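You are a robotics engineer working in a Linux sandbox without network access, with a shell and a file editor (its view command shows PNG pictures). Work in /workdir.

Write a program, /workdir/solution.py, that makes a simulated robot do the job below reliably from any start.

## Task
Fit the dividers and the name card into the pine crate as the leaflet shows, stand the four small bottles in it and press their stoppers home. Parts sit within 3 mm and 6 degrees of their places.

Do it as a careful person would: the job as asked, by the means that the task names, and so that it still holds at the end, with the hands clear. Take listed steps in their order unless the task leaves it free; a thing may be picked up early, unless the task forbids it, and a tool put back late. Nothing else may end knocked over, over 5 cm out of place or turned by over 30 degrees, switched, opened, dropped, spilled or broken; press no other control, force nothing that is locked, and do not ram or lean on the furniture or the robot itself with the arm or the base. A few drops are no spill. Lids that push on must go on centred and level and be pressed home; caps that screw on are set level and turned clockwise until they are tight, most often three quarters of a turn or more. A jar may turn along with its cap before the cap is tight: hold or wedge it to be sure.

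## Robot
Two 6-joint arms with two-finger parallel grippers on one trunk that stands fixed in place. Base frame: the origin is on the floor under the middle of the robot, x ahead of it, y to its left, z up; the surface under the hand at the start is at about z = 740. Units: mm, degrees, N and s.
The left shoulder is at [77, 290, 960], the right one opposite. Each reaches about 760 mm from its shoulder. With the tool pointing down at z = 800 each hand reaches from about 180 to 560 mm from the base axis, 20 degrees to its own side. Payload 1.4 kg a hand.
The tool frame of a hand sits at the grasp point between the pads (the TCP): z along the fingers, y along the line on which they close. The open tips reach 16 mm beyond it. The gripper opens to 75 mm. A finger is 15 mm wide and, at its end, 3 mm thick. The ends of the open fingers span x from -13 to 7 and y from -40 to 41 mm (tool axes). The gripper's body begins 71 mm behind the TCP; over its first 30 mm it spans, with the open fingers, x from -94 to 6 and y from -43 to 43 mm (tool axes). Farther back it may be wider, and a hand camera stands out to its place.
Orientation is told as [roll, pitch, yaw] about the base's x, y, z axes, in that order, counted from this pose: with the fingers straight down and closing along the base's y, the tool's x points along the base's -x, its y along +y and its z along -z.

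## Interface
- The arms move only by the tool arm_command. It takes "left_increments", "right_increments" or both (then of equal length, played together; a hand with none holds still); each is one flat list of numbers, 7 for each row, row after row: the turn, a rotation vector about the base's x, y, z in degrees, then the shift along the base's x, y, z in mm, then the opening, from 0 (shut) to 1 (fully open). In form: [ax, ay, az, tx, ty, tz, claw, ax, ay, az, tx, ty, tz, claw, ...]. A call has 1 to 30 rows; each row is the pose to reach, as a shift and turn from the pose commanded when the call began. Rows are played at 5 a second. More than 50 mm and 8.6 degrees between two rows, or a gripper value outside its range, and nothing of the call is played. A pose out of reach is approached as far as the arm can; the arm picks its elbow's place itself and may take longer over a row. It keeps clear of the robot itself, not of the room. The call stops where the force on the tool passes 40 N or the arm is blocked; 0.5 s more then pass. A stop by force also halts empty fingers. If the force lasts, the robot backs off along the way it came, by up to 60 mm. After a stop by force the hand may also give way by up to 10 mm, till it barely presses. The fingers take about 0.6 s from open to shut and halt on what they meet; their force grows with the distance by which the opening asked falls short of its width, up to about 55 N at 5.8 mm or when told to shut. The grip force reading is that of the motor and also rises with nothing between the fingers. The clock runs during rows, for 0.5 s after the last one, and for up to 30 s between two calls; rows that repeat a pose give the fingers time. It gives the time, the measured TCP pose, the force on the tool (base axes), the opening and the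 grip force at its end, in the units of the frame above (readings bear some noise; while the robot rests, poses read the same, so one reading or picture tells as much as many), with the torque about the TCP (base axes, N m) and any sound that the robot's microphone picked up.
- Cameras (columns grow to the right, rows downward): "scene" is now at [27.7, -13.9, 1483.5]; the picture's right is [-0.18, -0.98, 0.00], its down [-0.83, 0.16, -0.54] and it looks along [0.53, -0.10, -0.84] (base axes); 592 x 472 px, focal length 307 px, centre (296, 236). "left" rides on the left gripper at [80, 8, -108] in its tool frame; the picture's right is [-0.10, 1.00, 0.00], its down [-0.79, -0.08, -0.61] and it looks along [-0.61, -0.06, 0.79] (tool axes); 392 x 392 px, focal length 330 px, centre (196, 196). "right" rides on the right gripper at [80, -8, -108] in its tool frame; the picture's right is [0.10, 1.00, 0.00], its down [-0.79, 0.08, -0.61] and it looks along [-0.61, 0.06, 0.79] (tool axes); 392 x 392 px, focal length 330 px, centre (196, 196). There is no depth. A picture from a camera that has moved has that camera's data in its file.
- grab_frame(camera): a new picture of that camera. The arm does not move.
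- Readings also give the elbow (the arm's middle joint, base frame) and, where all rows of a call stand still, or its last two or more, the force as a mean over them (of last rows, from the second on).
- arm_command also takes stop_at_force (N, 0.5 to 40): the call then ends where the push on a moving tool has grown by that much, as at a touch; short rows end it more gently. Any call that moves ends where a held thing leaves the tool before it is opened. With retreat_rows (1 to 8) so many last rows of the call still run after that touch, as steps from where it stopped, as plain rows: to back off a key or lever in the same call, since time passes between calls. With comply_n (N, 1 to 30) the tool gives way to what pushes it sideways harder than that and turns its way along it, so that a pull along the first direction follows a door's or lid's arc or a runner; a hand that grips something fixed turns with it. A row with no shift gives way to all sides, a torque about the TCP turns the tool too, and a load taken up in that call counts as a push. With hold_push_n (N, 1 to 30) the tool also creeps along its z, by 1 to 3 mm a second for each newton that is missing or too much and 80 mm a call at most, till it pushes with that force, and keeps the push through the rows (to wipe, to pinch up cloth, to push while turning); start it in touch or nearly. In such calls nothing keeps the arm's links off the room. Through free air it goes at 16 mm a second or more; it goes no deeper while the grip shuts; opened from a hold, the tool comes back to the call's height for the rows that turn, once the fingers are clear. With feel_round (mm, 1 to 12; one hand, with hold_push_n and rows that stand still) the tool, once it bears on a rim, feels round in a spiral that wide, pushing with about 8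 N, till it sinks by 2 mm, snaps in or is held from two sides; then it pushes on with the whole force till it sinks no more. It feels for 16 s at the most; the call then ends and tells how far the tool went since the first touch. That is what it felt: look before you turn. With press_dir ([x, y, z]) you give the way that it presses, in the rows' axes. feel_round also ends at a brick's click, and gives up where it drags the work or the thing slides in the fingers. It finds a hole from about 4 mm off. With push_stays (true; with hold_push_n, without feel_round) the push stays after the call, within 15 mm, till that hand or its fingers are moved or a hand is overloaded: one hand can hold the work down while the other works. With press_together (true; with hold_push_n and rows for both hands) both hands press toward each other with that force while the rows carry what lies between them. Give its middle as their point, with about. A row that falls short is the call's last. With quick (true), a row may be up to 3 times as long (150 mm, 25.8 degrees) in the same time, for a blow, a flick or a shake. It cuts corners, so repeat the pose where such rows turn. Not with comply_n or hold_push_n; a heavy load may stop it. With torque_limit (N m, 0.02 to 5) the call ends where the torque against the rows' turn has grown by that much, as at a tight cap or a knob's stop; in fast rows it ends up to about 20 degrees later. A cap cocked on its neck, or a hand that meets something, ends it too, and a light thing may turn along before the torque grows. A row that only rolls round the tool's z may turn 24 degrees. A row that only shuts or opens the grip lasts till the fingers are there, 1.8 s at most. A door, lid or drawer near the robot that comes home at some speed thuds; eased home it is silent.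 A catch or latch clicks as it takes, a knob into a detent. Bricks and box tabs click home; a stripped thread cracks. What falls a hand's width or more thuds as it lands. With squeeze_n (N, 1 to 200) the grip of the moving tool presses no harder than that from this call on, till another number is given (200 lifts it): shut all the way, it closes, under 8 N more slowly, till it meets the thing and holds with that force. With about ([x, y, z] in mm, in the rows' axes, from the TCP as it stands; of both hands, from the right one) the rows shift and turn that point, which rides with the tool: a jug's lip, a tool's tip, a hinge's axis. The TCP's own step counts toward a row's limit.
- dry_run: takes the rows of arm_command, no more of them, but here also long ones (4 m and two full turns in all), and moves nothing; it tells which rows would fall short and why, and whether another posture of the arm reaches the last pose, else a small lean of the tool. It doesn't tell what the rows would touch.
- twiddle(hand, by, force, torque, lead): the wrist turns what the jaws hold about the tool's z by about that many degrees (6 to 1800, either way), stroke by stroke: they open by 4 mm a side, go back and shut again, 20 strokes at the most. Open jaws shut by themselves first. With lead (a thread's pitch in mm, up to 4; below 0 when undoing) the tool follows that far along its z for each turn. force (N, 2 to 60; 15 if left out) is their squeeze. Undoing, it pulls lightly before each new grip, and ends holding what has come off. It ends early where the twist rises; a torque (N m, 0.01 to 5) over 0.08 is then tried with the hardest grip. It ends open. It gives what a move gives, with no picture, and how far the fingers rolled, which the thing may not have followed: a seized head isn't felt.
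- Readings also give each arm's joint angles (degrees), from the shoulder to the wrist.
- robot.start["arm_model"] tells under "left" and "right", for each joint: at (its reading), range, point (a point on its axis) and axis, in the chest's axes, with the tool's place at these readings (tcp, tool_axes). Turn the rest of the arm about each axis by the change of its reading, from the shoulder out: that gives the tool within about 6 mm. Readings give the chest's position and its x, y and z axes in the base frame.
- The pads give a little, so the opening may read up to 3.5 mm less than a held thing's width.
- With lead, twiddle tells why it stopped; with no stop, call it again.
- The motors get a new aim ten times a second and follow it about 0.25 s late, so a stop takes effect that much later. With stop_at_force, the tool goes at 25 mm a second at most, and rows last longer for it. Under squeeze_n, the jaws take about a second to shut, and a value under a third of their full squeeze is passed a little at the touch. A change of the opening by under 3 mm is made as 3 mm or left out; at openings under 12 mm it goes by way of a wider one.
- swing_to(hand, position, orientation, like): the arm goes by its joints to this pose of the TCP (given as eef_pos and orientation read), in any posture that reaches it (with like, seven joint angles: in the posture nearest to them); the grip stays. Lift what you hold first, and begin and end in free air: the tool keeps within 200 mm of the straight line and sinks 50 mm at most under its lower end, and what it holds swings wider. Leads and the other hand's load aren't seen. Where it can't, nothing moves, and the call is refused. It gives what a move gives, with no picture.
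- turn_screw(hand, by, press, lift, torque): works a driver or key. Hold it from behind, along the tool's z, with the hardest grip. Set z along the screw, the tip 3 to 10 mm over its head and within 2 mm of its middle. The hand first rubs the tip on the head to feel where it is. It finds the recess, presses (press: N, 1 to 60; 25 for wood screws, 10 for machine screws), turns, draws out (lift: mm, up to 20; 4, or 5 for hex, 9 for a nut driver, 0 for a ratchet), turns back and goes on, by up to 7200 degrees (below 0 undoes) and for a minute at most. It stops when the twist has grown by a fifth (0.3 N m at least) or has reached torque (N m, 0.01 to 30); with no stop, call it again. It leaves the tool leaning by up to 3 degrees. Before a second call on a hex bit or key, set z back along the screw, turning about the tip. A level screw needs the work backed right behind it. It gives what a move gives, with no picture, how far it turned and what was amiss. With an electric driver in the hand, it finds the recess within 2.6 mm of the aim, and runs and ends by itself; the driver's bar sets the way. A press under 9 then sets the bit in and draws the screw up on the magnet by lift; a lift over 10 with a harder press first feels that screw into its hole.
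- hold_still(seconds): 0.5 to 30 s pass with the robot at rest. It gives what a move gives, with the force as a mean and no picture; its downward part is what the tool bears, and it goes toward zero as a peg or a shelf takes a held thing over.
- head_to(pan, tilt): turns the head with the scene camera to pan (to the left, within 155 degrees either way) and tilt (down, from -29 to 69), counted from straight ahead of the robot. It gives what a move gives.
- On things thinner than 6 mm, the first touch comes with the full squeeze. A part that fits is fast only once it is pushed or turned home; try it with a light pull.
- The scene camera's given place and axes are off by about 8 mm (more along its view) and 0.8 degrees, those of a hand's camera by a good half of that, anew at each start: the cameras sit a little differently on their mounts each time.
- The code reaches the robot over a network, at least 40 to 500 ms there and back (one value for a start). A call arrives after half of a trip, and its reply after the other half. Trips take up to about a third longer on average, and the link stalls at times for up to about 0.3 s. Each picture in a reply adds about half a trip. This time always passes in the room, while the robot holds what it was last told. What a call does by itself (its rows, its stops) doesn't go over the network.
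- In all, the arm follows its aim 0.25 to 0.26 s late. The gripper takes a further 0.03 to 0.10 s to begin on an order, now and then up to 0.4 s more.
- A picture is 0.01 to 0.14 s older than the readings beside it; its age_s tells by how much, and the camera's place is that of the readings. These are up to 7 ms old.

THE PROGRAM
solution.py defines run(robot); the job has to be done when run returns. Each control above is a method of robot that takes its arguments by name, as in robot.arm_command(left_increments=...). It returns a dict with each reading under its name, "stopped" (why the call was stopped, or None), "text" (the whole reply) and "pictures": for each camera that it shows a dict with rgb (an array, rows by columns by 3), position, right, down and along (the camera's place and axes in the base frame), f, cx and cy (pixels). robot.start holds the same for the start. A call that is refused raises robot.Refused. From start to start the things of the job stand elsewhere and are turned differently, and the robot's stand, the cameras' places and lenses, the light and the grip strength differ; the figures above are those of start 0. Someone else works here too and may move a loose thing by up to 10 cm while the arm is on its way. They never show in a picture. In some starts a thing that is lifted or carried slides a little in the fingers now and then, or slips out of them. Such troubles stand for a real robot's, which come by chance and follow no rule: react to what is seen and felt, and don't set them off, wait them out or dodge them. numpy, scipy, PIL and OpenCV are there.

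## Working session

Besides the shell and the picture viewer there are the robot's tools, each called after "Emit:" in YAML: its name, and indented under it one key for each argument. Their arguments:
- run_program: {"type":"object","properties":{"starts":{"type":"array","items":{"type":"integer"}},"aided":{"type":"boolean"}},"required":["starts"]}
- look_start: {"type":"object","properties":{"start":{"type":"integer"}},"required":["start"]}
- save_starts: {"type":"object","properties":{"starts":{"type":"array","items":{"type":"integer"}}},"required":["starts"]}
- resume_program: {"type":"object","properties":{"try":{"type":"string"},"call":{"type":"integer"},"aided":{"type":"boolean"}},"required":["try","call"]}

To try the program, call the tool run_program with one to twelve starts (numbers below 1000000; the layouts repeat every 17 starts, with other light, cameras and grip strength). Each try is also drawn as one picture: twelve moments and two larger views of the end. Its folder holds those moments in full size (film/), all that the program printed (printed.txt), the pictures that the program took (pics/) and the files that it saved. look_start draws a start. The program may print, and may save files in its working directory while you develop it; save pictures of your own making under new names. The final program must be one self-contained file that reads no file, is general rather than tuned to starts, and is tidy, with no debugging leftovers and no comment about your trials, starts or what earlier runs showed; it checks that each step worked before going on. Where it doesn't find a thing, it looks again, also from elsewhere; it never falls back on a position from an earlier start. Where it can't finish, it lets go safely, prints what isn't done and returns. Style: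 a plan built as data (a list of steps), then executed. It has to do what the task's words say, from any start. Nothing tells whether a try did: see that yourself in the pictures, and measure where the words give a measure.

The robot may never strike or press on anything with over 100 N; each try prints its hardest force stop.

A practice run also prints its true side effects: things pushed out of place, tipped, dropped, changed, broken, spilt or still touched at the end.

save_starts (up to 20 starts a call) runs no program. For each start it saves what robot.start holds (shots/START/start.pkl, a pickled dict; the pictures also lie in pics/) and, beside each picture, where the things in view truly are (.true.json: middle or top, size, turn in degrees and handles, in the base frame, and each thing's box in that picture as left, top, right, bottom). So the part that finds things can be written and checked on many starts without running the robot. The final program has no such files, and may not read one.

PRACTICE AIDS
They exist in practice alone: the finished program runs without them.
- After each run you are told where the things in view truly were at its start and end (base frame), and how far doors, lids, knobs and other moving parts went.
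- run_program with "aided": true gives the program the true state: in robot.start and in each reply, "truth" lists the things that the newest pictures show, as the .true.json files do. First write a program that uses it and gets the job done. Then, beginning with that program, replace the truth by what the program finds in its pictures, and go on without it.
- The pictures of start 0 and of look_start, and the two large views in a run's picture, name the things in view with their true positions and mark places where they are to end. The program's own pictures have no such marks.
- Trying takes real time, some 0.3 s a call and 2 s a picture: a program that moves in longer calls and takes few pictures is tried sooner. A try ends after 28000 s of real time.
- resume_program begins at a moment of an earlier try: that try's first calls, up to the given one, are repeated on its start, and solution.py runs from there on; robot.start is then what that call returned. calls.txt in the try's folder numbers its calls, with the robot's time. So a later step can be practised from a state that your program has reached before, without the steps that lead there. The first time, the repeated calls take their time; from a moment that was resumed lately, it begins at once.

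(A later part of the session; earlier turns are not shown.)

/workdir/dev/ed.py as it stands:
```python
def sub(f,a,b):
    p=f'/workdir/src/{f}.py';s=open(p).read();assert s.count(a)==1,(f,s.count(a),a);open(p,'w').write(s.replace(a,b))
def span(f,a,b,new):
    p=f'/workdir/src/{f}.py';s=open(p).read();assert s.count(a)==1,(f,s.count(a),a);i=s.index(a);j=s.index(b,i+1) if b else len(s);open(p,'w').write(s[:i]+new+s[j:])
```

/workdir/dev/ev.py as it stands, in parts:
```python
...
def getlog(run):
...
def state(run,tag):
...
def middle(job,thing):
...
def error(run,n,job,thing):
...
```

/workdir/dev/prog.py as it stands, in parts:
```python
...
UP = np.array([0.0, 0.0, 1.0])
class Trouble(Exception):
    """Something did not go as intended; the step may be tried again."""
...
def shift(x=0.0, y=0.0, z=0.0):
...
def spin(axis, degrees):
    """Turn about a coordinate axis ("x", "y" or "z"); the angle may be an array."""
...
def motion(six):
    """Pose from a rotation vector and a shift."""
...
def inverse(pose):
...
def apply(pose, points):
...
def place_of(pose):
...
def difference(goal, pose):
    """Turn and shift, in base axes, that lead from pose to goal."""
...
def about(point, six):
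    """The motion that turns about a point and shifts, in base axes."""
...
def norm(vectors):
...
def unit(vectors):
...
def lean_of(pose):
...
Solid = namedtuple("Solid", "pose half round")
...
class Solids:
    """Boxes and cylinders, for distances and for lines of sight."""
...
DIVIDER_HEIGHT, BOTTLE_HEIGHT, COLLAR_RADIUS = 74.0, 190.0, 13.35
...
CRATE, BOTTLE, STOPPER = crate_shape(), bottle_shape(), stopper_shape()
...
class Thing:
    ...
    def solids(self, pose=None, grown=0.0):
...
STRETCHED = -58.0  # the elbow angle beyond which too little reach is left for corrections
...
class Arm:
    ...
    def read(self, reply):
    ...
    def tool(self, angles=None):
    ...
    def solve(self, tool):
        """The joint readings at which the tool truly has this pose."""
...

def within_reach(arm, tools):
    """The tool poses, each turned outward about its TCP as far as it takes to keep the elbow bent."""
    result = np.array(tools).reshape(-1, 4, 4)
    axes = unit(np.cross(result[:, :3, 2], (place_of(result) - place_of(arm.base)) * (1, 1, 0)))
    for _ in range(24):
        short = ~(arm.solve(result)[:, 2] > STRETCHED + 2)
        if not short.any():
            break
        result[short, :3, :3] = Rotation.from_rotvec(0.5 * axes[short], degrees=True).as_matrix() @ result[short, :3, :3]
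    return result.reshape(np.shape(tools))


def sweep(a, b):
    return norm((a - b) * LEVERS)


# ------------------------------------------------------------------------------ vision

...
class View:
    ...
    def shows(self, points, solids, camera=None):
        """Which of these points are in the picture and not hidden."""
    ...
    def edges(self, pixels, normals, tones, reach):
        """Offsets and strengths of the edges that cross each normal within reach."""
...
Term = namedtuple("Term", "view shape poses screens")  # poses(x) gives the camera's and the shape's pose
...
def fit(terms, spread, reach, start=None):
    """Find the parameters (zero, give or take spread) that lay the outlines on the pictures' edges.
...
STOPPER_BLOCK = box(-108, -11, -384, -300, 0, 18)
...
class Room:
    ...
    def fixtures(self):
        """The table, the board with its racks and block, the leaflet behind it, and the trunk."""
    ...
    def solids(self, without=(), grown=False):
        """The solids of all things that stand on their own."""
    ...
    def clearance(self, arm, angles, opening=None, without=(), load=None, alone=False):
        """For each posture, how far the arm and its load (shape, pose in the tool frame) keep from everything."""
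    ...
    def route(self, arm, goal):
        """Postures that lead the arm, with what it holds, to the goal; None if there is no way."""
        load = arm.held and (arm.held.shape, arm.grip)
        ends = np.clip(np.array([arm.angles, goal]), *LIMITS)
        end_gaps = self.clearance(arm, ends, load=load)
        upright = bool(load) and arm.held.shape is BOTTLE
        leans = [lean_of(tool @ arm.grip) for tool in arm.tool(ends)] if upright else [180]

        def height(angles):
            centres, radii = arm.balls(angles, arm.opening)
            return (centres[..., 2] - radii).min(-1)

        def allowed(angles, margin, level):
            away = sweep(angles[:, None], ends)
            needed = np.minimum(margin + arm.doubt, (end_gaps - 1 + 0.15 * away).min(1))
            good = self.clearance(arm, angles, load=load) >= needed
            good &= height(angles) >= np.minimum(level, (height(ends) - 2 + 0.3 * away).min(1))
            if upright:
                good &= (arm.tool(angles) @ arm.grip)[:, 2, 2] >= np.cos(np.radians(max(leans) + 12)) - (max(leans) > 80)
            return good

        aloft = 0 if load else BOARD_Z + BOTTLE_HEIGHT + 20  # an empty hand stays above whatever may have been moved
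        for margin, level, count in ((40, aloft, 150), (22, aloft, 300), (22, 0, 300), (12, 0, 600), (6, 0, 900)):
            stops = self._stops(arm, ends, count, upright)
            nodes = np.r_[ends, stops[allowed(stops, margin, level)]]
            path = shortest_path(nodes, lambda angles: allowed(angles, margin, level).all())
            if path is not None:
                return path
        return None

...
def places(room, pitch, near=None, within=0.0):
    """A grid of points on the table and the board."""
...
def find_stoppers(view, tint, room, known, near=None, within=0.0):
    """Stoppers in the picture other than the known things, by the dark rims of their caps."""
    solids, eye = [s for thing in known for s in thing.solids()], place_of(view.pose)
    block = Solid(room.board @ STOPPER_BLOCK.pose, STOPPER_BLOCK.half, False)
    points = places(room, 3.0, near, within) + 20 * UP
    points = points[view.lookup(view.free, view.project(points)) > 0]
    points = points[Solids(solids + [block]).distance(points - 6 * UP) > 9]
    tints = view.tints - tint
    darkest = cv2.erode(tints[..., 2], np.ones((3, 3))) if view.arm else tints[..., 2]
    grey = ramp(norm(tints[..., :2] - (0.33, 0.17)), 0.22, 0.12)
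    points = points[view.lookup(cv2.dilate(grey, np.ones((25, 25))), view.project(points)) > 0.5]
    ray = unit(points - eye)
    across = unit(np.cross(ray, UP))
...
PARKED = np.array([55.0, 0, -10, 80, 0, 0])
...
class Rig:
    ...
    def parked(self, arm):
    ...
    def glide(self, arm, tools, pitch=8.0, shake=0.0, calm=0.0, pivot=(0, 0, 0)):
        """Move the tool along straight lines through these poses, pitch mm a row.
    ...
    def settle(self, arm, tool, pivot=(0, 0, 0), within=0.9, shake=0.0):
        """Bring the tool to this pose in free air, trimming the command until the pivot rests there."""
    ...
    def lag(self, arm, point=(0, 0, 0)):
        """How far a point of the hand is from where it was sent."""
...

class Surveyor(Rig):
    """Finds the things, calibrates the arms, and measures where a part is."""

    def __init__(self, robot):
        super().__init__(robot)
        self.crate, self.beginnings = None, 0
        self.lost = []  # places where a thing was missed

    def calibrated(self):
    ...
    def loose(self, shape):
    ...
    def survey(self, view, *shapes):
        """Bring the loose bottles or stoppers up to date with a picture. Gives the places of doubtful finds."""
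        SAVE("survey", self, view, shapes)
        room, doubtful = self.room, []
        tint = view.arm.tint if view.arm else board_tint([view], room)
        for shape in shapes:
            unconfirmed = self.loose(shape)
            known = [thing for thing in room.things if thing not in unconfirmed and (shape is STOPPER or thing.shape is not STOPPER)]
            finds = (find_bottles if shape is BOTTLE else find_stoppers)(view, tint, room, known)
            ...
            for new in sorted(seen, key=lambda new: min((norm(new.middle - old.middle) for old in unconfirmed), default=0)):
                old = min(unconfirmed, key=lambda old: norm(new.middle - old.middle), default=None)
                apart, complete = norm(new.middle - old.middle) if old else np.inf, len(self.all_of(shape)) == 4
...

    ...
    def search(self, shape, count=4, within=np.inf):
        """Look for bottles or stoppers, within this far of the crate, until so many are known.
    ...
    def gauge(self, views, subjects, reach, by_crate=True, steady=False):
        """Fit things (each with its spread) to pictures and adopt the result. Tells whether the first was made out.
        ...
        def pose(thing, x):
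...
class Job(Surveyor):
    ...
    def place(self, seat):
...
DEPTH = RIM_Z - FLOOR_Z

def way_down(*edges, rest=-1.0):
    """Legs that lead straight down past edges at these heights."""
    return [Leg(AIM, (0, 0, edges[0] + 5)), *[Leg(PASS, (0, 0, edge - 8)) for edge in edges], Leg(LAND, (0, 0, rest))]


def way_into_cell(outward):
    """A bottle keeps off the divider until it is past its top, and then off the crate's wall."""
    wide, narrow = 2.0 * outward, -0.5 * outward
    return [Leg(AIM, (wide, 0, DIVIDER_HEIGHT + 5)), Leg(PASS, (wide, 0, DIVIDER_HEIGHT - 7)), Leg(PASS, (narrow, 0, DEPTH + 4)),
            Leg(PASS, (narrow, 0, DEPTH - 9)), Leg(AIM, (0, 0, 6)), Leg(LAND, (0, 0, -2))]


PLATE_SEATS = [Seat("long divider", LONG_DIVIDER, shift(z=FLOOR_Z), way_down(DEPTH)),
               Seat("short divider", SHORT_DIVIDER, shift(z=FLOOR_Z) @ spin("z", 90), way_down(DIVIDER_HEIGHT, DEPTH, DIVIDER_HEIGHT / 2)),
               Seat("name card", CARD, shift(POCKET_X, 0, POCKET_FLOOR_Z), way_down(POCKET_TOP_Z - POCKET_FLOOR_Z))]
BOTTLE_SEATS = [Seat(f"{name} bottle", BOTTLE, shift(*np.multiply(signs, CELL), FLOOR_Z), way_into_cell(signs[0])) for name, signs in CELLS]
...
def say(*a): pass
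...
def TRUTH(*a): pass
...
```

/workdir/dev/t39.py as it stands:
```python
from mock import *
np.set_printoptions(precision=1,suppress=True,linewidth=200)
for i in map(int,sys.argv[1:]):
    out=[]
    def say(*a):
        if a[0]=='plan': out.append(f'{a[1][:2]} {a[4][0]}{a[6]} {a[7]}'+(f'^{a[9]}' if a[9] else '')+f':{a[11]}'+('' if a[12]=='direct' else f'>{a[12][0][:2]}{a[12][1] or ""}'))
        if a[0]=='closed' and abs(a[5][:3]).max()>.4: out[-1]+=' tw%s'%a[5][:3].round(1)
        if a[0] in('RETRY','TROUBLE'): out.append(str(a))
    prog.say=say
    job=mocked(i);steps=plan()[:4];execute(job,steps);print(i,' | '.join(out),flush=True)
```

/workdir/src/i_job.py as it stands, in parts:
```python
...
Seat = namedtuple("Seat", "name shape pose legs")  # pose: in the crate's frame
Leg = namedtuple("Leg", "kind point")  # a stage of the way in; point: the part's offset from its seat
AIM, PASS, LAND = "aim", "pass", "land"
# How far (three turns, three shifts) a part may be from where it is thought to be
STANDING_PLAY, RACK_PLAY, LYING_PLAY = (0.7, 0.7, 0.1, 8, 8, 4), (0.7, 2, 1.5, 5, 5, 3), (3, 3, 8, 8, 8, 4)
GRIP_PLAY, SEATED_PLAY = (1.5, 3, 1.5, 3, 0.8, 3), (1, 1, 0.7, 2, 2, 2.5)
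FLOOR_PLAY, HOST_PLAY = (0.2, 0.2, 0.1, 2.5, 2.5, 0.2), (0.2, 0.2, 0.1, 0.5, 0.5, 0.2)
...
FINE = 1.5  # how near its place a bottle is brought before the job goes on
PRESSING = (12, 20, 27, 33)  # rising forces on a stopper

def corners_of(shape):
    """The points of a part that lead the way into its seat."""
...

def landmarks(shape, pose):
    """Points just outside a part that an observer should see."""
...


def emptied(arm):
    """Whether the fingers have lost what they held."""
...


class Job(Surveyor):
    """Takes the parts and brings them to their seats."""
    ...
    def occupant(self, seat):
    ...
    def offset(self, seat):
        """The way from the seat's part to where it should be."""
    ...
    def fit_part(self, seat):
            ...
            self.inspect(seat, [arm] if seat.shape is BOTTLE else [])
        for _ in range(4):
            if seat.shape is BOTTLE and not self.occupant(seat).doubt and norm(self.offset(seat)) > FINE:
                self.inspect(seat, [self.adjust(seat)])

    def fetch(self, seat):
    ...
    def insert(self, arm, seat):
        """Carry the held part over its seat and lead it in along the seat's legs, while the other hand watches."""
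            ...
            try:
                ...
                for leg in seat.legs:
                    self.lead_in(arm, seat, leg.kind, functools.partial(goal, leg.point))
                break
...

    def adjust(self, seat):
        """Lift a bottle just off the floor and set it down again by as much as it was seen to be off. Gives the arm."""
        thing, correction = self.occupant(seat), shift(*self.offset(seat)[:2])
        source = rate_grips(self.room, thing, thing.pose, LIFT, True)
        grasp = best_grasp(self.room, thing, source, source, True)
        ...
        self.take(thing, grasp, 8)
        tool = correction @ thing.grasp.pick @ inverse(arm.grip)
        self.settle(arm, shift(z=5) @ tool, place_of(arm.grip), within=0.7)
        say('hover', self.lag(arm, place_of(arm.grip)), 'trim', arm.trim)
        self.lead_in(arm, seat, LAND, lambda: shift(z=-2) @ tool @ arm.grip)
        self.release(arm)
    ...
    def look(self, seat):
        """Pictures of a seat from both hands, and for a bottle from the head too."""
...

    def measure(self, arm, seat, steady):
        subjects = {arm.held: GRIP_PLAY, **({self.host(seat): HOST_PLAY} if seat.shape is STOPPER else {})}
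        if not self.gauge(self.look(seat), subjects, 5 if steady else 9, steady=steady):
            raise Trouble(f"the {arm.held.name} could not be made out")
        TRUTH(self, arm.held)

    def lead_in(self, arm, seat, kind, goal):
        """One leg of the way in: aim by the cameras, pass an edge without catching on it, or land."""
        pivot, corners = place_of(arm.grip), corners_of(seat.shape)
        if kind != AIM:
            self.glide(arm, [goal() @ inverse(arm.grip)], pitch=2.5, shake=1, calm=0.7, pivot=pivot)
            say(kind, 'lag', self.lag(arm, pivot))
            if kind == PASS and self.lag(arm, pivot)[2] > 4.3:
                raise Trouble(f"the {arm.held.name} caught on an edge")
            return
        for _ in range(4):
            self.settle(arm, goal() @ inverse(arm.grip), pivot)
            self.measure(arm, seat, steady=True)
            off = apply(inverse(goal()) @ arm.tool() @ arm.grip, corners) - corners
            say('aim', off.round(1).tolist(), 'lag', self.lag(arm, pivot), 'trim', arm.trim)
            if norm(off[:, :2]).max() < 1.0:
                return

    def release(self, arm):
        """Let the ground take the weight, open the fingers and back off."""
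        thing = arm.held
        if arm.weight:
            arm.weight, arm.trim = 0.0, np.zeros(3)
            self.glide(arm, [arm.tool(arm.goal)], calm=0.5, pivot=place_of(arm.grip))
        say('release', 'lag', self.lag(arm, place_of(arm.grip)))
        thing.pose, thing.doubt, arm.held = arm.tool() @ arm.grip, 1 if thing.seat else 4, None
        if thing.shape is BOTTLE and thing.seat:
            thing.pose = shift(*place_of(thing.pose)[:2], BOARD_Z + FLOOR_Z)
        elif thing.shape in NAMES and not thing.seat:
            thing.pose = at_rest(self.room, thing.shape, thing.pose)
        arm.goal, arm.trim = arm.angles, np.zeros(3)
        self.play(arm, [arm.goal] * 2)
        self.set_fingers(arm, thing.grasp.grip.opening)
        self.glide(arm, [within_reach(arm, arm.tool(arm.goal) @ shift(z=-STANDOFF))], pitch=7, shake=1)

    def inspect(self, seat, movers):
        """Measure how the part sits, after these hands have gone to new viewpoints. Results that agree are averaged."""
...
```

```bash
cd /workdir; cat > dev/t41.py <<'E'
"""t41.py NNN: catches per part and leg"""
import sys,re,glob,collections
C=collections.defaultdict(list)
for f in sorted(sum((glob.glob(f'/workdir/runs/{a}*/say.txt') for a in sys.argv[1:]),[])):
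    part=None;n=0;last=''
    for l in open(f):
        m=re.search(r'===== (?:fit|stand|put in) the (.*)',l)
        if m: part=re.sub(r'.*(stopper).*|.*(bottle).*',r'\1\2',m[1])
        if ' aim ' in l: n=0
        if ' truth ' in l and '| err' in l: last=re.search(r'truth \D+(\[.*?\]).*err (\[.*?\])',l)
        if ' pass lag' in l: n+=1;lag=float(re.findall(r'-?[\d.]+',l.split('lag')[1])[2]);C[part,n].append((lag,f.split('/')[-2][9:],last and last[2]))
for k,v in C.items():
    print(k,len(v),'caught',sum(x[0]>4.3 for x in v),'3..4.3:',sum(3<x[0]<=4.3 for x in v),[f'{x[1]}:{x[0]:.0f}' for x in v if x[0]>4.3])
E
python3 dev/t41.py 010 011; python3 dev/t36.py 011 | cut -c1-200 | head -60
```

```text
('long divider', 1) 22 caught 0 3..4.3: 0 []
('short divider', 1) 26 caught 0 3..4.3: 0 []
('short divider', 2) 26 caught 8 3..4.3: 0 ['61:6', '67:7', '83:8', '83:7', '83:7', '83:6', '83:7', '83:7']
('short divider', 3) 18 caught 2 3..4.3: 0 ['66:19', '66:23']
('name card', 1) 17 caught 2 3..4.3: 0 ['76:6', '83:6']
('bottle', 1) 80 caught 1 3..4.3: 4 ['55:5']
('bottle', 2) 76 caught 0 3..4.3: 2 []
('bottle', 3) 75 caught 2 3..4.3: 1 ['55:14', '55:8']
('stopper', 1) 46 caught 3 3..4.3: 1 ['76:5', '78:6', '83:7']
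68 174 back le r50 3 true [-0.  2.  9.] t0 err [ 0.2 -2.3 -2.2] aim [0.5 0.2 0.8] land [0. 1. 1.] rel [-2. -1. -1.] -> [-2.  2.] err [-0.2 -0.6] BAD
68 197 back le r50 3 true [-0.  2.  9.] t0 err [ 0.2 -2.3 -2.2] aim [0.5 0.2 0.8] land [ 2. -0.  2.] rel [2. 0. 2.] -> [ 2. -1.] err [-0.6 -0.1] 
68 220 back le r50 3 true [-0.  2.  9.] t0 err [ 0.2 -2.3 -2.2] aim [0.5 0.2 0.8] land [ 1. -0.  3.] rel [-0. -1.  3.] -> [ 1. -1.] err [0.4 0.2] 
68 243 back le r50 3 true [-0.  2.  9.] t0 err [ 0.2 -2.3 -2.2] aim [0.5 0.2 0.8] land [1. 0. 2.] rel [-0.  1.  1.] -> [1. 0.] err [-0.3 -0.1] 
68 286 back ri r40 3 true [-0.  2.  7.] t0 err [ 1.  -1.9 -1. ] aim [ 0.7 -0.6  0. ] land [ 1. -0.  1.] rel [ 0. -1. -0.] -> [1. 1.] err [ 0.4 -0.5] 
68 366 front l r40 6 true [0. 2. 8.] t1 err [-0.8 -2.9 -1.6] aim [-0.8  0.4  0.4] land [2. 1. 0.] rel [ 0. -0. -1.] -> [1. 2.] err [-0.1  0.3] BAD
68 391 front l r40 6 true [0. 2. 8.] t1 err [-0.8 -2.9 -1.6] aim [-0.8  0.4  0.4] land [ 1. -1.  2.] rel [0. 0. 2.] -> [0. 0.] err [-0.9  1.2] 
68 414 front l r40 6 true [0. 2. 8.] t1 err [-0.8 -2.9 -1.6] aim [-0.8  0.4  0.4] land [ 1. -2.  2.] rel [ 1. -0.  2.] -> [ 0. -2.] err [0.4 1.8] 
68 451 front r r35 2 true [-1.  2.  8.] t0 err [ 1.2 -1.8 -0.6] aim [0.6 0.3 1.4] land [2. 0. 1.] rel [ 1. -1.  0.] -> [1. 2.] err [-0.2 -0. ] 
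68 474 front r r35 2 true [-1.  2.  8.] t0 err [ 1.2 -1.8 -0.6] aim [0.6 0.3 1.4] land [1. 1. 3.] rel [0. 1. 2.] -> [0. 2.] err [ 0.6 -0.3] 
68 494 front r r35 2 true [-1.  2.  8.] t0 err [ 1.2 -1.8 -0.6] aim [0.6 0.3 1.4] land [2. 1. 3.] rel [1. 1. 2.] -> [-1.  1.] err [ 0.5 -0. ] 
69 185 back le l55 4 true [ 1. -2.  6.] t1 err [-0.8  1.9 -0.5] aim [-0.4  0.6 -0.5] land [ 0. -1.  1.] rel [-1. -1.  0.] -> [ 1. -4.] err [0.7 0.7] BAD
69 208 back le l55 4 true [ 1. -2.  6.] t1 err [-0.8  1.9 -0.5] aim [-0.4  0.6 -0.5] land [ 0. -2.  2.] rel [-0. -2.  2.] -> [-1. -2.] err [ 0.  -0.1] 
69 229 back le l55 4 true [ 1. -2.  6.] t1 err [-0.8  1.9 -0.5] aim [-0.4  0.6 -0.5] land [ 2. -1.  3.] rel [ 1. -0.  2.] -> [-0. -1.] err [-0.1  0.2] 
69 270 back ri r50 3 true [-1.  2.  6.] t0 err [ 1.  -2.4 -1. ] aim [-0.4 -0.9 -1. ] land [0. 1. 1.] rel [-1. -1. -1.] -> [-1.  3.] err [ 0.9 -1.1] BAD
69 292 back ri r50 3 true [-1.  2.  6.] t0 err [ 1.  -2.4 -1. ] aim [-0.4 -0.9 -1. ] land [1. 2. 3.] rel [1. 2. 2.] -> [-0.  2.] err [-0.3 -0.9] 
69 335 front l r50 3 true [0. 0. 6.] t0 err [ 0.2  0.4 -0.2] aim [ 0.2  0.8 -0.2] land [3. 1. 2.] rel [1. 1. 1.] -> [2. 0.] err [0.1 0.4] 
69 359 front l r50 3 true [0. 0. 6.] t0 err [ 0.2  0.4 -0.2] aim [ 0.2  0.8 -0.2] land [ 1. -1.  2.] rel [ 0. -1.  1.] -> [-2.  0.] err [ 0.5 -0. ] 
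69 396 front r r40 2 true [0. 1. 8.] t0 err [ 0.2 -0.4 -0.2] aim [0.9 0.2 1.8] land [1. 0. 2.] rel [0. 0. 1.] -> [1. 1.] err [-0.2 -0.5] 
72 168 back le l30 3 true [ 1. -1.  6.] t0 err [ 0.4 -0.1 -0.5] aim [ 0.7 -0.6 -0.5] land [-0. -0.  2.] rel [-1.  0.  1.] -> [-0.  0.] err [-0.  -0.1] 
72 213 back ri r60 3 true [-0.  1.  8.] t1 err [-0.1 -1.4 -0.7] aim [ 0.7 -0.7  1.4] land [-1.  1.  1.] rel [-2. -0. -1.] -> [-1.  2.] err [-0.3 -0.8] 
72 237 back ri r60 3 true [-0.  1.  8.] t1 err [-0.1 -1.4 -0.7] aim [ 0.7 -0.7  1.4] land [ 0. -0.  2.] rel [0. 0. 1.] -> [-1.  4.] err [-0.3 -0.6] BAD
72 260 back ri r60 3 true [-0.  1.  8.] t1 err [-0.1 -1.4 -0.7] aim [ 0.7 -0.7  1.4] land [ 1. -0.  3.] rel [1. 1. 2.] -> [-0.  2.] err [-0.6 -0.8] 
72 302 front l l55 2 true [2. 4. 6.] t1 err [-1.2 -4.2  0.6] aim [ 0.  -0.2  0.6] land [ 2. -1.  3.] rel [ 1. -0.  2.] -> [2. 3.] err [ 0.1 -0. ] BAD
72 325 front l l55 2 true [2. 4. 6.] t1 err [-1.2 -4.2  0.6] aim [ 0.  -0.2  0.6] land [2. 0. 2.] rel [1. 0. 1.] -> [1. 1.] err [ 0.5 -0.2] 
72 348 front l l55 2 true [2. 4. 6.] t1 err [-1.2 -4.2  0.6] aim [ 0.  -0.2  0.6] land [1. 0. 2.] rel [1. 0. 1.] -> [0. 0.] err [0.1 0.1] 
72 393 front r r45 3 true [ 0. -1.  5.] t1 err [-0.1  0.8  0.1] aim [ 0.8 -0.3 -0.9] land [1. 2. 2.] rel [-2. -0. -0.] -> [ 0. -0.] err [-0.6 -0.2] 
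74 217 back le l25 7 true [1. 0. 6.] t1 err [-0.6 -0.5 -0.3] aim [-0.2 -0.3 -0.3] land [ 0. -1.  2.] rel [-1. -1.  1.] -> [2. 1.] err [-0.3 -1.5] 
74 255 back ri l40 2 true [-0. -2.  7.] t0 err [-0.5  2.2 -1.6] aim [-0.8 -0.1 -0.6] land [-0. -2.  1.] rel [-2. -0. -0.] -> [-1. -2.] err [-0.6 -0.7] BAD
74 276 back ri l40 2 true [-0. -2.  7.] t0 err [-0.5  2.2 -1.6] aim [-0.8 -0.1 -0.6] land [ 1. -0.  2.] rel [-1.  0.  1.] -> [-2.  1.] err [-1.  -0.8] 
74 297 back ri l40 2 true [-0. -2.  7.] t0 err [-0.5  2.2 -1.6] aim [-0.8 -0.1 -0.6] land [1. 0. 3.] rel [0. 1. 2.] -> [-0.  1.] err [-0.1 -1.1] 
74 344 front l l60 4 true [ 1. -1.  6.] t0 err [-0.   0.5 -0.7] aim [ 0.8 -0.6 -0.6] land [ 2. -0.  2.] rel [ 0. -0.  0.] -> [2. 0.] err [-0.4  0. ] 
74 403 front r r55 2 true [0. 1. 6.] t0 err [-0.2 -0.7  0.9] aim [-0.5 -0.3  0.9] land [1. 2. 3.] rel [1. 1. 2.] -> [1. 3.] err [-0.4 -1.2] BAD
74 425 front r r55 2 true [0. 1. 6.] t0 err [-0.2 -0.7  0.9] aim [-0.5 -0.3  0.9] land [0. 0. 3.] rel [0. 0. 2.] -> [1. 2.] err [-1.1 -0.4] 
76 192 back le l35 4 true [1. 0. 7.] t1 err [-0.7 -0.4  0.4] aim [ 0.8 -0.3  1.4] land [2. 0. 3.] rel [0. 1. 1.] -> [ 2. -1.] err [-0.4  0.3] 
76 215 back le l35 4 true [1. 0. 7.] t1 err [-0.7 -0.4  0.4] aim [ 0.8 -0.3  1.4] land [ 2. -1.  2.] rel [ 1. -0.  1.] -> [-2. -1.] err [-0.6  0. ] 
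76 238 back le l35 4 true [1. 0. 7.] t1 err [-0.7 -0.4  0.4] aim [ 0.8 -0.3  1.4] land [ 1. -0.  2.] rel [ 0. -0.  1.] -> [-2. -1.] err [-0.7  0.1] 
76 261 back le l35 4 true [1. 0. 7.] t1 err [-0.7 -0.4  0.4] aim [ 0.8 -0.3  1.4] land [ 1. -1.  3.] rel [ 1. -1.  2.] -> [-2. -1.] err [-1.   0.1] 
76 284 back le l35 4 true [1. 0. 7.] t1 err [-0.7 -0.4  0.4] aim [ 0.8 -0.3  1.4] land [1. 0. 2.] rel [ 1. -0.  1.] -> [-2.  1.] err [-0.6  0.3] 
76 402 back ri r60 3 true [ 1. -0.  7.] t1 err [-0.9 -0.3 -0.2] aim [-0.  -0.5  0.8] land [ 0. -0.  3.] rel [-2. -1. -0.] -> [ 1. -1.] err [-0.2  0.6] 
76 456 front l l45 5 true [ 0. -2.  8.] t0 err [ 0.2  1.4 -0.8] aim [0.9 0.  1.2] land [ 1. -1.  2.] rel [-0. -1.  0.] -> [ 1. -3.] err [-0.7  0. ] BAD
76 479 front l l45 5 true [ 0. -2.  8.] t0 err [ 0.2  1.4 -0.8] aim [0.9 0.  1.2] land [2. 1. 3.] rel [1. 0. 2.] -> [-1.  0.] err [ 0.1 -0.5] 
76 541 front r r50 2 true [0. 2. 7.] t1 err [ 0.2 -1.9 -0.2] aim [ 0.5 -0.3  0.8] land [2. 0. 1.] rel [0. 0. 0.] -> [2. 2.] err [ 0.1 -0.2] BAD
76 565 front r r50 2 true [0. 2. 7.] t1 err [ 0.2 -1.9 -0.2] aim [ 0.5 -0.3  0.8] land [1. 0. 3.] rel [1. 0. 2.] -> [-2.  3.] err [ 0.5 -0.2] BAD
76 587 front r r50 2 true [0. 2. 7.] t1 err [ 0.2 -1.9 -0.2] aim [ 0.5 -0.3  0.8] land [ 0. -0.  3.] rel [-1. -1.  2.] -> [-1. -1.] err [-0.6  0.2] 
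76 609 front r r50 2 true [0. 2. 7.] t1 err [ 0.2 -1.9 -0.2] aim [ 0.5 -0.3  0.8] land [1. 2. 3.] rel [-0.  1.  2.] -> [-1.  2.] err [-0.6 -0.9] 
76 632 front r r50 2 true [0. 2. 7.] t1 err [ 0.2 -1.9 -0.2] aim [ 0.5 -0.3  0.8] land [2. 2. 3.] rel [-1.  0.  1.] -> [-1. -0.] err [-0.5 -0.5] 
77 179 back le l35 2 true [1. 1. 5.] t0 err [-0.1 -1.1  0.7] aim [ 0.7  0.5 -0.3] land [ 1. -1.  2.] rel [-0. -1.  1.] -> [ 2. -1.] err [-0.7 -0.3] 
77 227 back ri r35 4 true [-0.  3.  8.] t0 err [ 0.1 -3.  -1.5] aim [-0.2 -0.1  0.5] land [-0.  1.  1.] rel [-1. -0.  0.] -> [-0.  3.] err [-0.3 -1.3] BAD
77 252 back ri r35 4 true [-0.  3.  8.] t0 err [ 0.1 -3.  -1.5] aim [-0.2 -0.1  0.5] land [ 1. -2.  3.] rel [ 0. -2.  2.] -> [ 1. -0.] err [-0.8 -0.8] 
77 337 front l r40 6 true [ 2. -1.  6.] t1 err [-0.5  1.2  1. ] aim [ 0.5 -0.9  1. ] land [1. 2. 3.] rel [1. 3. 2.] -> [3. 0.] err [-0.7  0.4] BAD
77 360 front l r40 6 true [ 2. -1.  6.] t1 err [-0.5  1.2  1. ] aim [ 0.5 -0.9  1. ] land [ 1. -1.  3.] rel [-0. -1.  2.] -> [2. 0.] err [-0.6 -0.6] 
78 171 back le l40 5 true [ 1. -1.  6.] t1 err [-0.8  0.2  0.6] aim [ 0.6 -0.2  0.6] land [1. 0. 2.] rel [-0. -0.  1.] -> [ 2. -1.] err [-0.8  0.7] 
78 216 back ri r40 3 true [-1.  1.  5.] t0 err [ 0.3 -1.5 -0.4] aim [-0.2 -0.2 -1.4] land [-0. -0.  3.] rel [-2. -1.  1.] -> [-1.  1.] err [-0.9 -1.6] 
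78 238 back ri r40 3 true [-1.  1.  5.] t0 err [ 0.3 -1.5 -0.4] aim [-0.2 -0.2 -1.4] land [ 1. -0.  2.] rel [ 0. -0.  1.] -> [-0.  2.] err [-0.9 -0.6] 
78 286 front l l55 4 true [ 1. -2.  8.] t1 err [-1.1  2.1 -1.6] aim [0.  0.1 0.4] land [1. 0. 1.] rel [-1. -0. -0.] -> [ 3. -2.] err [-0.6  0.2] BAD
78 309 front l l55 4 true [ 1. -2.  8.] t1 err [-1.1  2.1 -1.6] aim [0.  0.1 0.4] land [ 2. -0.  3.] rel [1. 0. 2.] -> [ 2. -1.] err [-1.1  0.2] 
78 373 front r r30 3 true [0. 2. 7.] t1 err [-0.5 -2.3 -1. ] aim [-0.2 -0.6  0. ] land [2. 0. 2.] rel [ 0. -1.  0.] -> [2. 3.] err [-0.8 -0.7] BAD
78 396 front r r30 3 true [0. 2. 7.] t1 err [-0.5 -2.3 -1. ] aim [-0.2 -0.6  0. ] land [1. 2. 3.] rel [1. 2. 2.] -> [-1.  4.] err [-1.1 -0.4] BAD
78 418 front r r30 3 true [0. 2. 7.] t1 err [-0.5 -2.3 -1. ] aim [-0.2 -0.6  0. ] land [3. 3. 4.] rel [3. 2. 2.] -> [2. 5.] err [-0.3 -0.8] BAD
```

```bash
cd /workdir; grep -h -A7 'plan bottle.* 90 ' runs/01[01]*/say.txt | grep 'gauge\|plan' | sed 's/ x \[.*//' | cut -c1-120 | head -50; cd dev; python3 - <<'E'
from ev import *
run='011_start68'
job,=state(run,'297_step');arm=job.arms[1];seat=BOTTLE_SEATS[2];th=arm.held;room=job.room
goal=arm.solve(shift(*np.add(seat.legs[0].point,10*UP))@th.grasp.place@inverse(arm.grip))
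load=(th.shape,arm.grip)
print(arm.angles,goal,room.clearance(arm,np.array([arm.angles,goal]),load=load),th.pose[:3,3],[ (t.name,t.middle.round(),t.doubt) for t in room.things])
for k in range(4):
    t=time.time();p=room.route(arm,goal);print(None if p is None else len(p),time.time()-t)
E
```

```text
[357 704s] plan bottle [ 343. -296.  766.] 90 right tilt 50 [-4.  0. 82.] lean 90 score 26 (array([ 570., -168.,  749.])
[360 717s] gauge ['bottle']  n [[29]] sup [0.31]
[364 729s] plan bottle [ 345. -336.  765.] 90 right tilt 50 [-4.  0. 82.] lean 90 score 26 (array([ 570., -168.,  749.])
[366 736s] gauge ['bottle']  n [[82]] sup [0.85]
[368 740s] gauge ['bottle']  n [[83, 40]] sup [0.77]
[373 751s] gauge ['bottle']  n [[22]] sup [0.58]
[434 797s] plan bottle [ 475. -441.  766.] 90 right tilt 70 [-4.  0. 80.] lean 90 score 25 (array([ 525., -278.,  749.])
[437 810s] gauge ['bottle']  n [[72]] sup [0.8]
[439 814s] gauge ['bottle']  n [[69, 40]] sup [0.75]
[443 821s] gauge ['bottle']  n [[19]] sup [0.63]
[344 725s] plan bottle [ 335. -341.  764.] 90 right tilt 50 [-4.  0. 82.] lean 90 score 26 (array([ 559., -172.,  749.])
[347 740s] gauge ['bottle']  n [[81]] sup [0.87]
[349 744s] gauge ['bottle']  n [[82, 56]] sup [0.91]
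[356 763s] gauge ['bottle']  n [[15]] sup [0.5]
[252 636s] plan bottle [ 546. -466.  766.] 90 right tilt 55 [-4.  0. 81.] lean 90 score 17 (array([ 551., -245.,  749.])
[254 646s] gauge ['bottle']  n [[41]] sup [0.43]
[258 659s] plan bottle [ 544. -471.  766.] 90 right tilt 55 [-4.  0. 81.] lean 90 score 17 (array([ 551., -245.,  749.])
[260 669s] gauge ['bottle']  n [[50]] sup [0.52]
[262 674s] gauge ['bottle']  n [[50, 23]] sup [0.46]
[267 688s] gauge ['bottle']  n [[22]] sup [0.43]
[309 725s] plan bottle [ 396. -442.  764.] 90 right tilt 55 [-4.  0. 81.] lean 90 score 26 (array([ 548., -166.,  749.])
[312 739s] gauge ['bottle']  n [[81]] sup [0.88]
[314 744s] gauge ['bottle']  n [[81, 44]] sup [0.83]
[321 764s] gauge ['bottle']  n [[20]] sup [0.67]
[ 21.99  44.06 -32.64  31.93   1.36   1.37] [ 41.75  28.18 -22.82  37.76   8.65  -6.07] [26.58 11.89] [612.41 -72.41 775.55] [('crate', array([481.,  38., 784.]), 0.0), ('long divider', array([482.,  36., 794.]), 0), ('short divider', array([481.,  38., 794.]), 0), ('name card', array([410.,  36., 819.]), 0), ('bottle', array([ 329., -331.,  844.]), 6), ('bottle', array([512.,  73., 852.]), 0), ('bottle', array([613., -73., 871.]), 1), ('bottle', array([512.,   3., 852.]), 0), ('stopper', array([ 578., -265.,  764.]), 6), ('stopper', array([ 452., -143.,  764.]), 6), ('stopper', array([ 569., -339.,  764.]), 6), ('stopper', array([ 487., -331.,  764.]), 6)]
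5 0.5700139999389648
6 0.5147867202758789
4 0.4655277729034424
4 0.3638472557067871
```

```bash
cd /workdir/dev; sed -n 294,299p ../runs/011_start68/calls.txt; python3 - <<'E'
from ev import *
run='011_start68'
job,=state(run,'297_step');arm=job.arms[1];seat=BOTTLE_SEATS[2];th=arm.held;room=job.room
print([ (a.side,a.angles,len(a.claim),job.parked(a)) for a in job.arms],th.grasp.place[:3,3],job.place(seat)[:3,3])
goal=arm.solve(shift(*np.add(seat.legs[0].point,10*UP))@th.grasp.place@inverse(arm.grip))
print([None if p is None else len(p) for p in (room.route(arm,goal) for k in range(20))])
log=getlog(run)
for n in (295,296,297,298): print(n,log[n][0],list(log[n][1]),log[n][2].get('left_eef_pos'),log[n][2].get('right_eef_pos'))
E
```

```text
294 636.9 s arm_command
295 637.0 s grab_frame
296 637.3 s grab_frame
297 642.1 s arm_command
298 652.0 s arm_command
299 652.1 s grab_frame
[('left', array([54.79, -0.06, -9.94, 79.8 , -0.17,  0.18]), 0, np.True_), ('right', array([ 21.99,  44.06, -32.64,  31.93,   1.36,   1.37]), 0, np.False_)] [450.78  72.27 757.  ] [450.78  72.27 757.  ]
[5, 6, 4, 4, 5, 5, 4, 4, 5, 4, 4, 5, 4, 5, 4, 4, 5, 5, 5, 5]
295 grab_frame ['camera'] None None
296 grab_frame ['camera'] None None
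297 arm_command ['left_increments'] [228.8, 538.6, 1084.9] [614.6, -70.7, 963.1]
298 arm_command ['right_increments'] [228.6, 538.6, 1084.9] [476.2, -197.5, 961.0]
```

```bash
cd /workdir/dev; python3 - <<'E'
from ev import *
run='011_start68'
job,view,shapes=state(run,'296_survey');job.survey(view,*shapes);arm=job.arms[1];seat=BOTTLE_SEATS[2];th=arm.held;room=job.room
host=job.crate;goal=arm.solve(host.pose@shift(*np.add(seat.legs[0].point,10*UP))@inverse(host.pose)@th.grasp.place@inverse(arm.grip))
load=(th.shape,arm.grip)
print(room.clearance(arm,goal,load=load),room.clearance(arm,goal,load=load,alone=True))
log=getlog(run);left=job.arms[0]
p=room.route(left,PARKED);print(len(p))
for a in job.arms: a.read(log[297][2])
print([None if p is None else len(p) for p in (room.route(arm,goal) for k in range(30))])
print([lean_of(t@arm.grip) for t in arm.tool(np.array([arm.angles,goal]))])
E
```

```text
[-30.96] [11.89]
2
[None, 5, 6, 4, 4, 5, 5, 4, 4, 5, 4, 4, 5, 4, 5, 4, 4, 5, 5, 5, 5, 6, 4, 5, 5, 5, 4, 4, 5, 4]
[0.4750537712965605, 7.421940292658488e-05]
```

```bash
cd /workdir; cp -r src dev/src_011; python3 - <<'E'
import sys;sys.path.insert(0,'dev')
from ed import *
span('c_arm','def within_reach','def sweep','''def within_reach(arm, tools):
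    """The tool poses, each turned outward as far as it takes to keep the elbow bent.

    The turn suits a plate in its rack: it is about the plate's foot, and mostly about the upright.
    """
    result = np.array(tools).reshape(-1, 4, 4)
    axes = unit(np.cross(result[:, :3, 2], (place_of(result) - place_of(arm.base)) * (1, 1, 0)) * (1, 1, 2.5))
    steps = np.array([about(place - 60 * UP, np.r_[0.5 * axis, 0, 0, 0]) for place, axis in zip(place_of(result), axes)])
    for _ in range(30):
        short = ~(arm.solve(result)[:, 2] > STRETCHED + 2)
        if not short.any():
            break
        result[short] = steps[short] @ result[short]
    return result.reshape(np.shape(tools))


''')
sub('e1_room',"(12, 0, 600), (6, 0, 900)):","(12, 0, 600), *[(6, 0, 900)] * 3):")
sub('e2_finding',"""    block = Solid(room.board @ STOPPER_BLOCK.pose, STOPPER_BLOCK.half, False)
    points = places(room, 3.0""","""    block = Solid(room.board @ STOPPER_BLOCK.pose, STOPPER_BLOCK.half - (8, 8, 0), False)  # its holes look like caps
    points = places(room, 3.0""")
sub('h_survey','''        """Bring the loose bottles or stoppers up to date with a picture. Gives the places of doubtful finds."""''',
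'''        """Bring the loose bottles or stoppers up to date with a picture. Gives the places of doubtful finds.

        Those that the robot hides stay as they are, and a standing bottle is not given up for one that seems to lie.
        """''')
sub('h_survey',"unconfirmed = self.loose(shape)\n","unconfirmed = [thing for thing in self.loose(shape) if view.shows(landmarks(shape, thing.pose), Solids([])).all()]\n")
sub('h_survey',"old = min(unconfirmed, key=lambda old: norm(new.middle - old.middle), default=None)",
"""alike = [old for old in unconfirmed if shape is STOPPER or lean_of(new.pose) < lean_of(old.pose) + 45]
                old = min(alike, key=lambda old: norm(new.middle - old.middle), default=None)""")
# landmarks moves up to where it is first used
s=open('src/i_job.py').read();i=s.index('def landmarks');j=s.index('def emptied');lm=s[i:j];open('src/i_job.py','w').write(s[:i]+s[j:])
sub('h_survey',"class Surveyor(Rig):",lm+"class Surveyor(Rig):")
sub('i_job',"PRESSING = (12","FEELING = [(0, 0), (0, 1.2), (0, -1.2), (1.2, 0), (-1.2, 0)]  # sideways offsets tried in turn at an edge\nPRESSING = (12")
sub('i_job',"""        for _ in range(4):
            if seat.shape is BOTTLE and not self.occupant(seat).doubt and norm(self.offset(seat)) > FINE:
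                self.inspect(seat, [self.adjust(seat)])
""","""        allowance = np.zeros(3)
        for _ in range(4):
            if seat.shape is BOTTLE and not self.occupant(seat).doubt and norm(self.offset(seat)) > FINE:
                self.inspect(seat, [self.adjust(seat, self.offset(seat) + allowance)])
                allowance += 0.5 * self.offset(seat)
""")
sub('i_job','''    def adjust(self, seat):
        """Lift a bottle just off the floor and set it down again by as much as it was seen to be off. Gives the arm."""
        thing, correction = self.occupant(seat), shift(*self.offset(seat)[:2])
''','''    def adjust(self, seat, correction):
        """Lift a bottle just off the floor and set it down again, shifted by this much. Gives the arm."""
        thing = self.occupant(seat)
''')
sub('i_job',"tool = correction @ thing.grasp.pick","tool = shift(*correction[:2]) @ thing.grasp.pick")
sub('i_job',"self.lead_in(arm, seat, LAND, lambda: shift(z=-2) @ tool @ arm.grip)","self.land(arm, seat, lambda: shift(z=-1) @ tool @ arm.grip)")
span('i_job','    def measure(self','    def release','''    def measure(self, arm, seat, steady):
        """Measure the held part against its seat."""
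        subjects = {arm.held: GRIP_PLAY, **({self.host(seat): HOST_PLAY} if seat.shape is STOPPER else {})}
        views = self.look(seat)
        if not self.gauge(views, subjects, 5 if steady else 9, steady=steady):
            self.find_in_hand(arm, next(view for view in views if view.arm is not arm))
            if not self.gauge(views, subjects, 9):
                raise Trouble(f"the {arm.held.name} could not be made out")
        TRUTH(self, arm.held)

    def find_in_hand(self, arm, view):
        """Look from the side for a part that has swung or slid far in the fingers."""
        tool, screens, tried = arm.tool(), self.room.solids() + self.room.fixtures(), []
        for swing, slid in itertools.product(range(-36, 37, 12), (0, 10)):
            grip = spin("y", swing) @ shift(z=slid) @ arm.grip
            term = Term(view, arm.held.shape, lambda x: (view.pose, tool @ motion(x) @ grip), screens)
            result = fit([term], (1, 6, 1, 6, 2, 6), 8)
            tried.append((result.count[0] * (result.support[0] > 0.6), motion(result.x) @ grip))
        count, grip = max(tried, key=lambda entry: entry[0])
        say('find in hand', count, difference(grip, arm.grip))
        if count > 30:
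            arm.grip = grip

    def aim(self, arm, seat, goal):
        """Bring the held part to its goal in free air, correcting by the cameras."""
        pivot, corners = place_of(arm.grip), corners_of(seat.shape)
        for _ in range(4):
            self.settle(arm, goal() @ inverse(arm.grip), pivot)
            self.measure(arm, seat, steady=True)
            off = apply(inverse(goal()) @ arm.tool() @ arm.grip, corners) - corners
            say('aim', off.round(1).tolist(), 'lag', self.lag(arm, pivot), 'trim', arm.trim)
            if norm(off[:, :2]).max() < 1.0:
                return

    def pass_edge(self, arm, seat, goal):
        """Lower the held part past an edge. Where it catches, it is raised and tried a little to the side."""
        pivot, raised = place_of(arm.grip), []
        for sideways in FEELING:
            tool = goal() @ shift(*sideways) @ inverse(arm.grip)
            self.glide(arm, [*(step @ tool for step in raised), tool], pitch=2.5, shake=1, calm=0.7, pivot=pivot)
            say('pass', 'lag', self.lag(arm, pivot), sideways)
            if self.lag(arm, pivot)[2] < 4.3:
                return
            raised = [shift(z=self.lag(arm, pivot)[2] + 4)]
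        raise Trouble(f"the {seat.name} caught on an edge")

    def land(self, arm, seat, goal):
        """Lower the held part until it rests."""
        self.glide(arm, [goal() @ inverse(arm.grip)], pitch=2.5, shake=1, calm=0.7, pivot=place_of(arm.grip))
        say('land', 'lag', self.lag(arm, place_of(arm.grip)))

''')
sub('i_job',"self.lead_in(arm, seat, leg.kind, functools.partial(goal, leg.point))","leg.action(self, arm, seat, functools.partial(goal, leg.point))")
sub('i_job','''Leg = namedtuple("Leg", "kind point")  # a stage of the way in; point: the part's offset from its seat
AIM, PASS, LAND = "aim", "pass", "land"
''','''Leg = namedtuple("Leg", "action point")  # a stage of the way in; point: the part's offset from its seat
''')
span('j_plan','def way_down','PLATE_SEATS =','''def way_down(*edges, rest=-1.0):
    """Legs that lead straight down past edges at these heights."""
    return [Leg(Job.aim, (0, 0, edges[0] + 5)), *[Leg(Job.pass_edge, (0, 0, edge - 8)) for edge in edges], Leg(Job.land, (0, 0, rest))]


def way_into_cell(outward):
    """A bottle keeps off the divider until it is past its top, and then off the crate's wall."""
    wide, narrow = 2.0 * outward, -0.5 * outward
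    return [Leg(Job.aim, (wide, 0, DIVIDER_HEIGHT + 5)), Leg(Job.pass_edge, (wide, 0, DIVIDER_HEIGHT - 7)),
            Leg(Job.pass_edge, (narrow, 0, DEPTH + 4)), Leg(Job.pass_edge, (narrow, 0, DEPTH - 9)),
            Leg(Job.aim, (0, 0, 6)), Leg(Job.land, (0, 0, -1))]


''')
E
python3 build.py; cd dev; OMP_NUM_THREADS=1 python3 t39.py 1 2 8 14 15 & python3 - <<'E'
from ev import *
prog.say=lambda *a:print('   ',*a) if a[0]!='gauge' else print('    sup',a[6])
run='011_start70'
for tag in ('074','078','082','091','112'):
    job,views,subjects,reach,by,steady=state(run,tag+'_gauge');arm=job.arms[0]
    t=time.time();job.find_in_hand(arm,views[1]);ok=job.gauge(views,subjects,9);print(tag,ok,error(run,int(tag),job,arm.held)[0],lean_of(arm.held.pose),time.time()-t)
for run,tag in (('011_start69','005'),('011_start69','503'),('011_start77','068'),('011_start70','070')):
    job,view,shapes=state(run,tag+'_survey');job.survey(view,*shapes)
E
wait
```

```text
2056 lines
    find in hand 118 [-0.4  -3.03  0.21  1.03 -0.87 19.54]
    sup [0.89 0.95]
074 True [-0.77 -0.08 -0.14] 4.049892815927259 0.3839735984802246
    find in hand 0 [ -0.04 -35.09   0.14 -31.57   0.45  33.66]
    sup [0.31 0.79]
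078 False None 0.12509278974245333 0.3511643409729004
    find in hand 0 [  0.19 -33.94  -0.06 -29.69  -0.56  30.88]
    sup [0.34 0.9 ]
082 False None 0.12509278974245333 0.34923362731933594
    find in hand 113 [ 0.93 -3.72  0.78  1.95 -1.14 18.57]
    sup [0.67 0.96]
091 True [-1.45 -1.54  0.25] 4.789134124439944 0.3690516948699951
    find in hand 98 [ 0.68 -3.52 -0.04  2.14 -2.86 22.82]
    sup [0.66 0.98]
112 True [ 0.25 -1.66 -0.13] 3.7268621093203627 0.33912181854248047
    survey None [(array([ 593., -274.,  749.]), 0, np.float64(0.93)), (array([647.,   4., 749.]), 0, np.float64(0.91)), (array([ 612., -194.,  748.]), 0, np.float64(0.9)), (array([410.,  65., 749.]), 0, np.float64(0.88))]
    survey None [(array([ 404., -399.,  740.]), 0, np.float64(1.0)), (array([ 422., -334.,  749.]), 0, np.float64(1.0)), (array([ 387., -162.,  749.]), 0, np.float64(1.0)), (array([ 497., -102.,  749.]), 0, np.float64(1.0)), (array([314., -97., 740.]), 0, np.float64(0.56))]
    survey None [(array([ 422., -334.,  749.]), 0, np.float64(1.0)), (array([313.,  79., 740.]), 0, np.float64(0.66))]
    survey None [(array([282.,  30., 741.]), 0, np.float64(0.88))]
    survey None []
1 lo l40 [-0. 31. 68.]:29 | bo r25 [ -2.   0. 180.]:41>[ 425. -215.] | sh l45 [ -0. -29.  68.]:12 tw[6.  0.3 2.6] | na l20 [ -0. -11.  51.]:25
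2 lo l20 [ -0. -31.  69.]:34 | sh l40 [-0. 29. 68.]:14 tw[-5.   0.4 -2.3] | na l0 [-0. 13. 51.]:27
8 lo l20 [ -0. -31.  69.]:34 | bo l35 [ -2.   0. 180.]:40>[470. -55.] | sh l40 [-0. 29. 68.]:14 tw[-5.   0.4 -2.3] | na l0 [-0. 13. 51.]:27
14 lo l45 [-0. 31. 68.]:29 | sh l50 [ -0. -29.  68.]:17 tw[4.2 0.3 1.6] | na l30 [ -0. -11.  50.]:25
15 lo l30 [ -0. -31.  69.]:33 | sh l40 [-0. 29. 68.]:14 tw[-5.   0.4 -2.3] | na l0 [-0. 13. 51.]:27
```

```bash
cd /workdir; python3 - <<'E'
import sys;sys.path.insert(0,'dev')
from ed import *
sub('i_job','''        for swing, slid in itertools.product(range(-36, 37, 12), (0, 10)):
            grip = spin("y", swing) @ shift(z=slid) @ arm.grip
''','''        for swing, across, along in itertools.product(range(-30, 31, 15), (0, -9, 9), (0, 9, 18)):
            grip = spin("y", swing) @ shift(across, 0, along) @ arm.grip
''')
E
python3 build.py; cd dev; (OMP_NUM_THREADS=1 python3 mock.py 1 6 | cut -c1-400) & OMP_NUM_THREADS=1 python3 - <<'E'
from ev import *
prog.say=lambda *a:print('   ',*a) if a[0]!='gauge' else print('    sup',a[6])
run='011_start70'
for tag in ('074','078','082','095','099'):
    job,views,subjects,reach,by,steady=state(run,tag+'_gauge');arm=job.arms[0]
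    t=time.time();job.find_in_hand(arm,views[1]);ok=job.gauge(views,subjects,9);print(tag,ok,error(run,int(tag),job,arm.held)[0],lean_of(arm.held.pose),time.time()-t)
E
wait; cd ..; python3 build.py x_try
```

```text
2056 lines
    find in hand 118 [-0.4  -3.01  0.2   1.04 -0.89 19.52]
    sup [0.89 0.95]
074 True [-0.77 -0.08 -0.14] 4.044805700701152 0.9841225147247314
    find in hand 96 [-0.1  -2.59  0.08  4.85  2.46 24.74]
    sup [0.81 0.96]
078 True [-0.28  0.22 -0.56] 3.2979437520577157 0.8749618530273438
    find in hand 88 [-0.15 -3.15 -0.08  4.    0.66 20.71]
    sup [0.7  0.96]
082 True [-0.09 -0.58  0.13] 3.322590968456817 0.9156222343444824
    find in hand 73 [ 0.48 -3.02  0.48  3.42  0.89 24.74]
    sup [0.75 0.97]
095 True [ 0.26 -0.21 -0.72] 4.033361381080939 0.8622527122497559
    find in hand 102 [ 0.21 -3.07  0.06  3.1   1.08 24.92]
    sup [0.8  0.97]
099 True [ 0.48  0.59 -0.74] 4.074463155600818 0.8967928886413574
The crate is complete.
1 lo l40:29 10 | bo r25:41>[ 425. -215.] | sh l45:12 tw[6.  0.3 2.6] 9 | na l20:25 9 | bo r60:38 10 7 | bo r50:38 9 9 | bo r50:38 8 7 | bo r40:39 8 8 | st l40:29 10 | st l45:30 10 | st r45:26 10 | st r35:31 9 7 8 || 392 calls 721 37
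The crate is complete.
6 lo l0:39 10 | sh l10:24 9 | na l10:25 9 | bo l25:42 9 8 | bo l40:37 9 7 | bo l60:38 9 9 | bo r50^90:26>[ 600. -110.] | bo l60:35 9 8 | st l25:33 10 | st l25:33 10 | st l25:33 10 | st r135^180:21>[362. -13.]95 | st l60^77:23 10 8 8 || 409 calls 793 43
2056 lines
```

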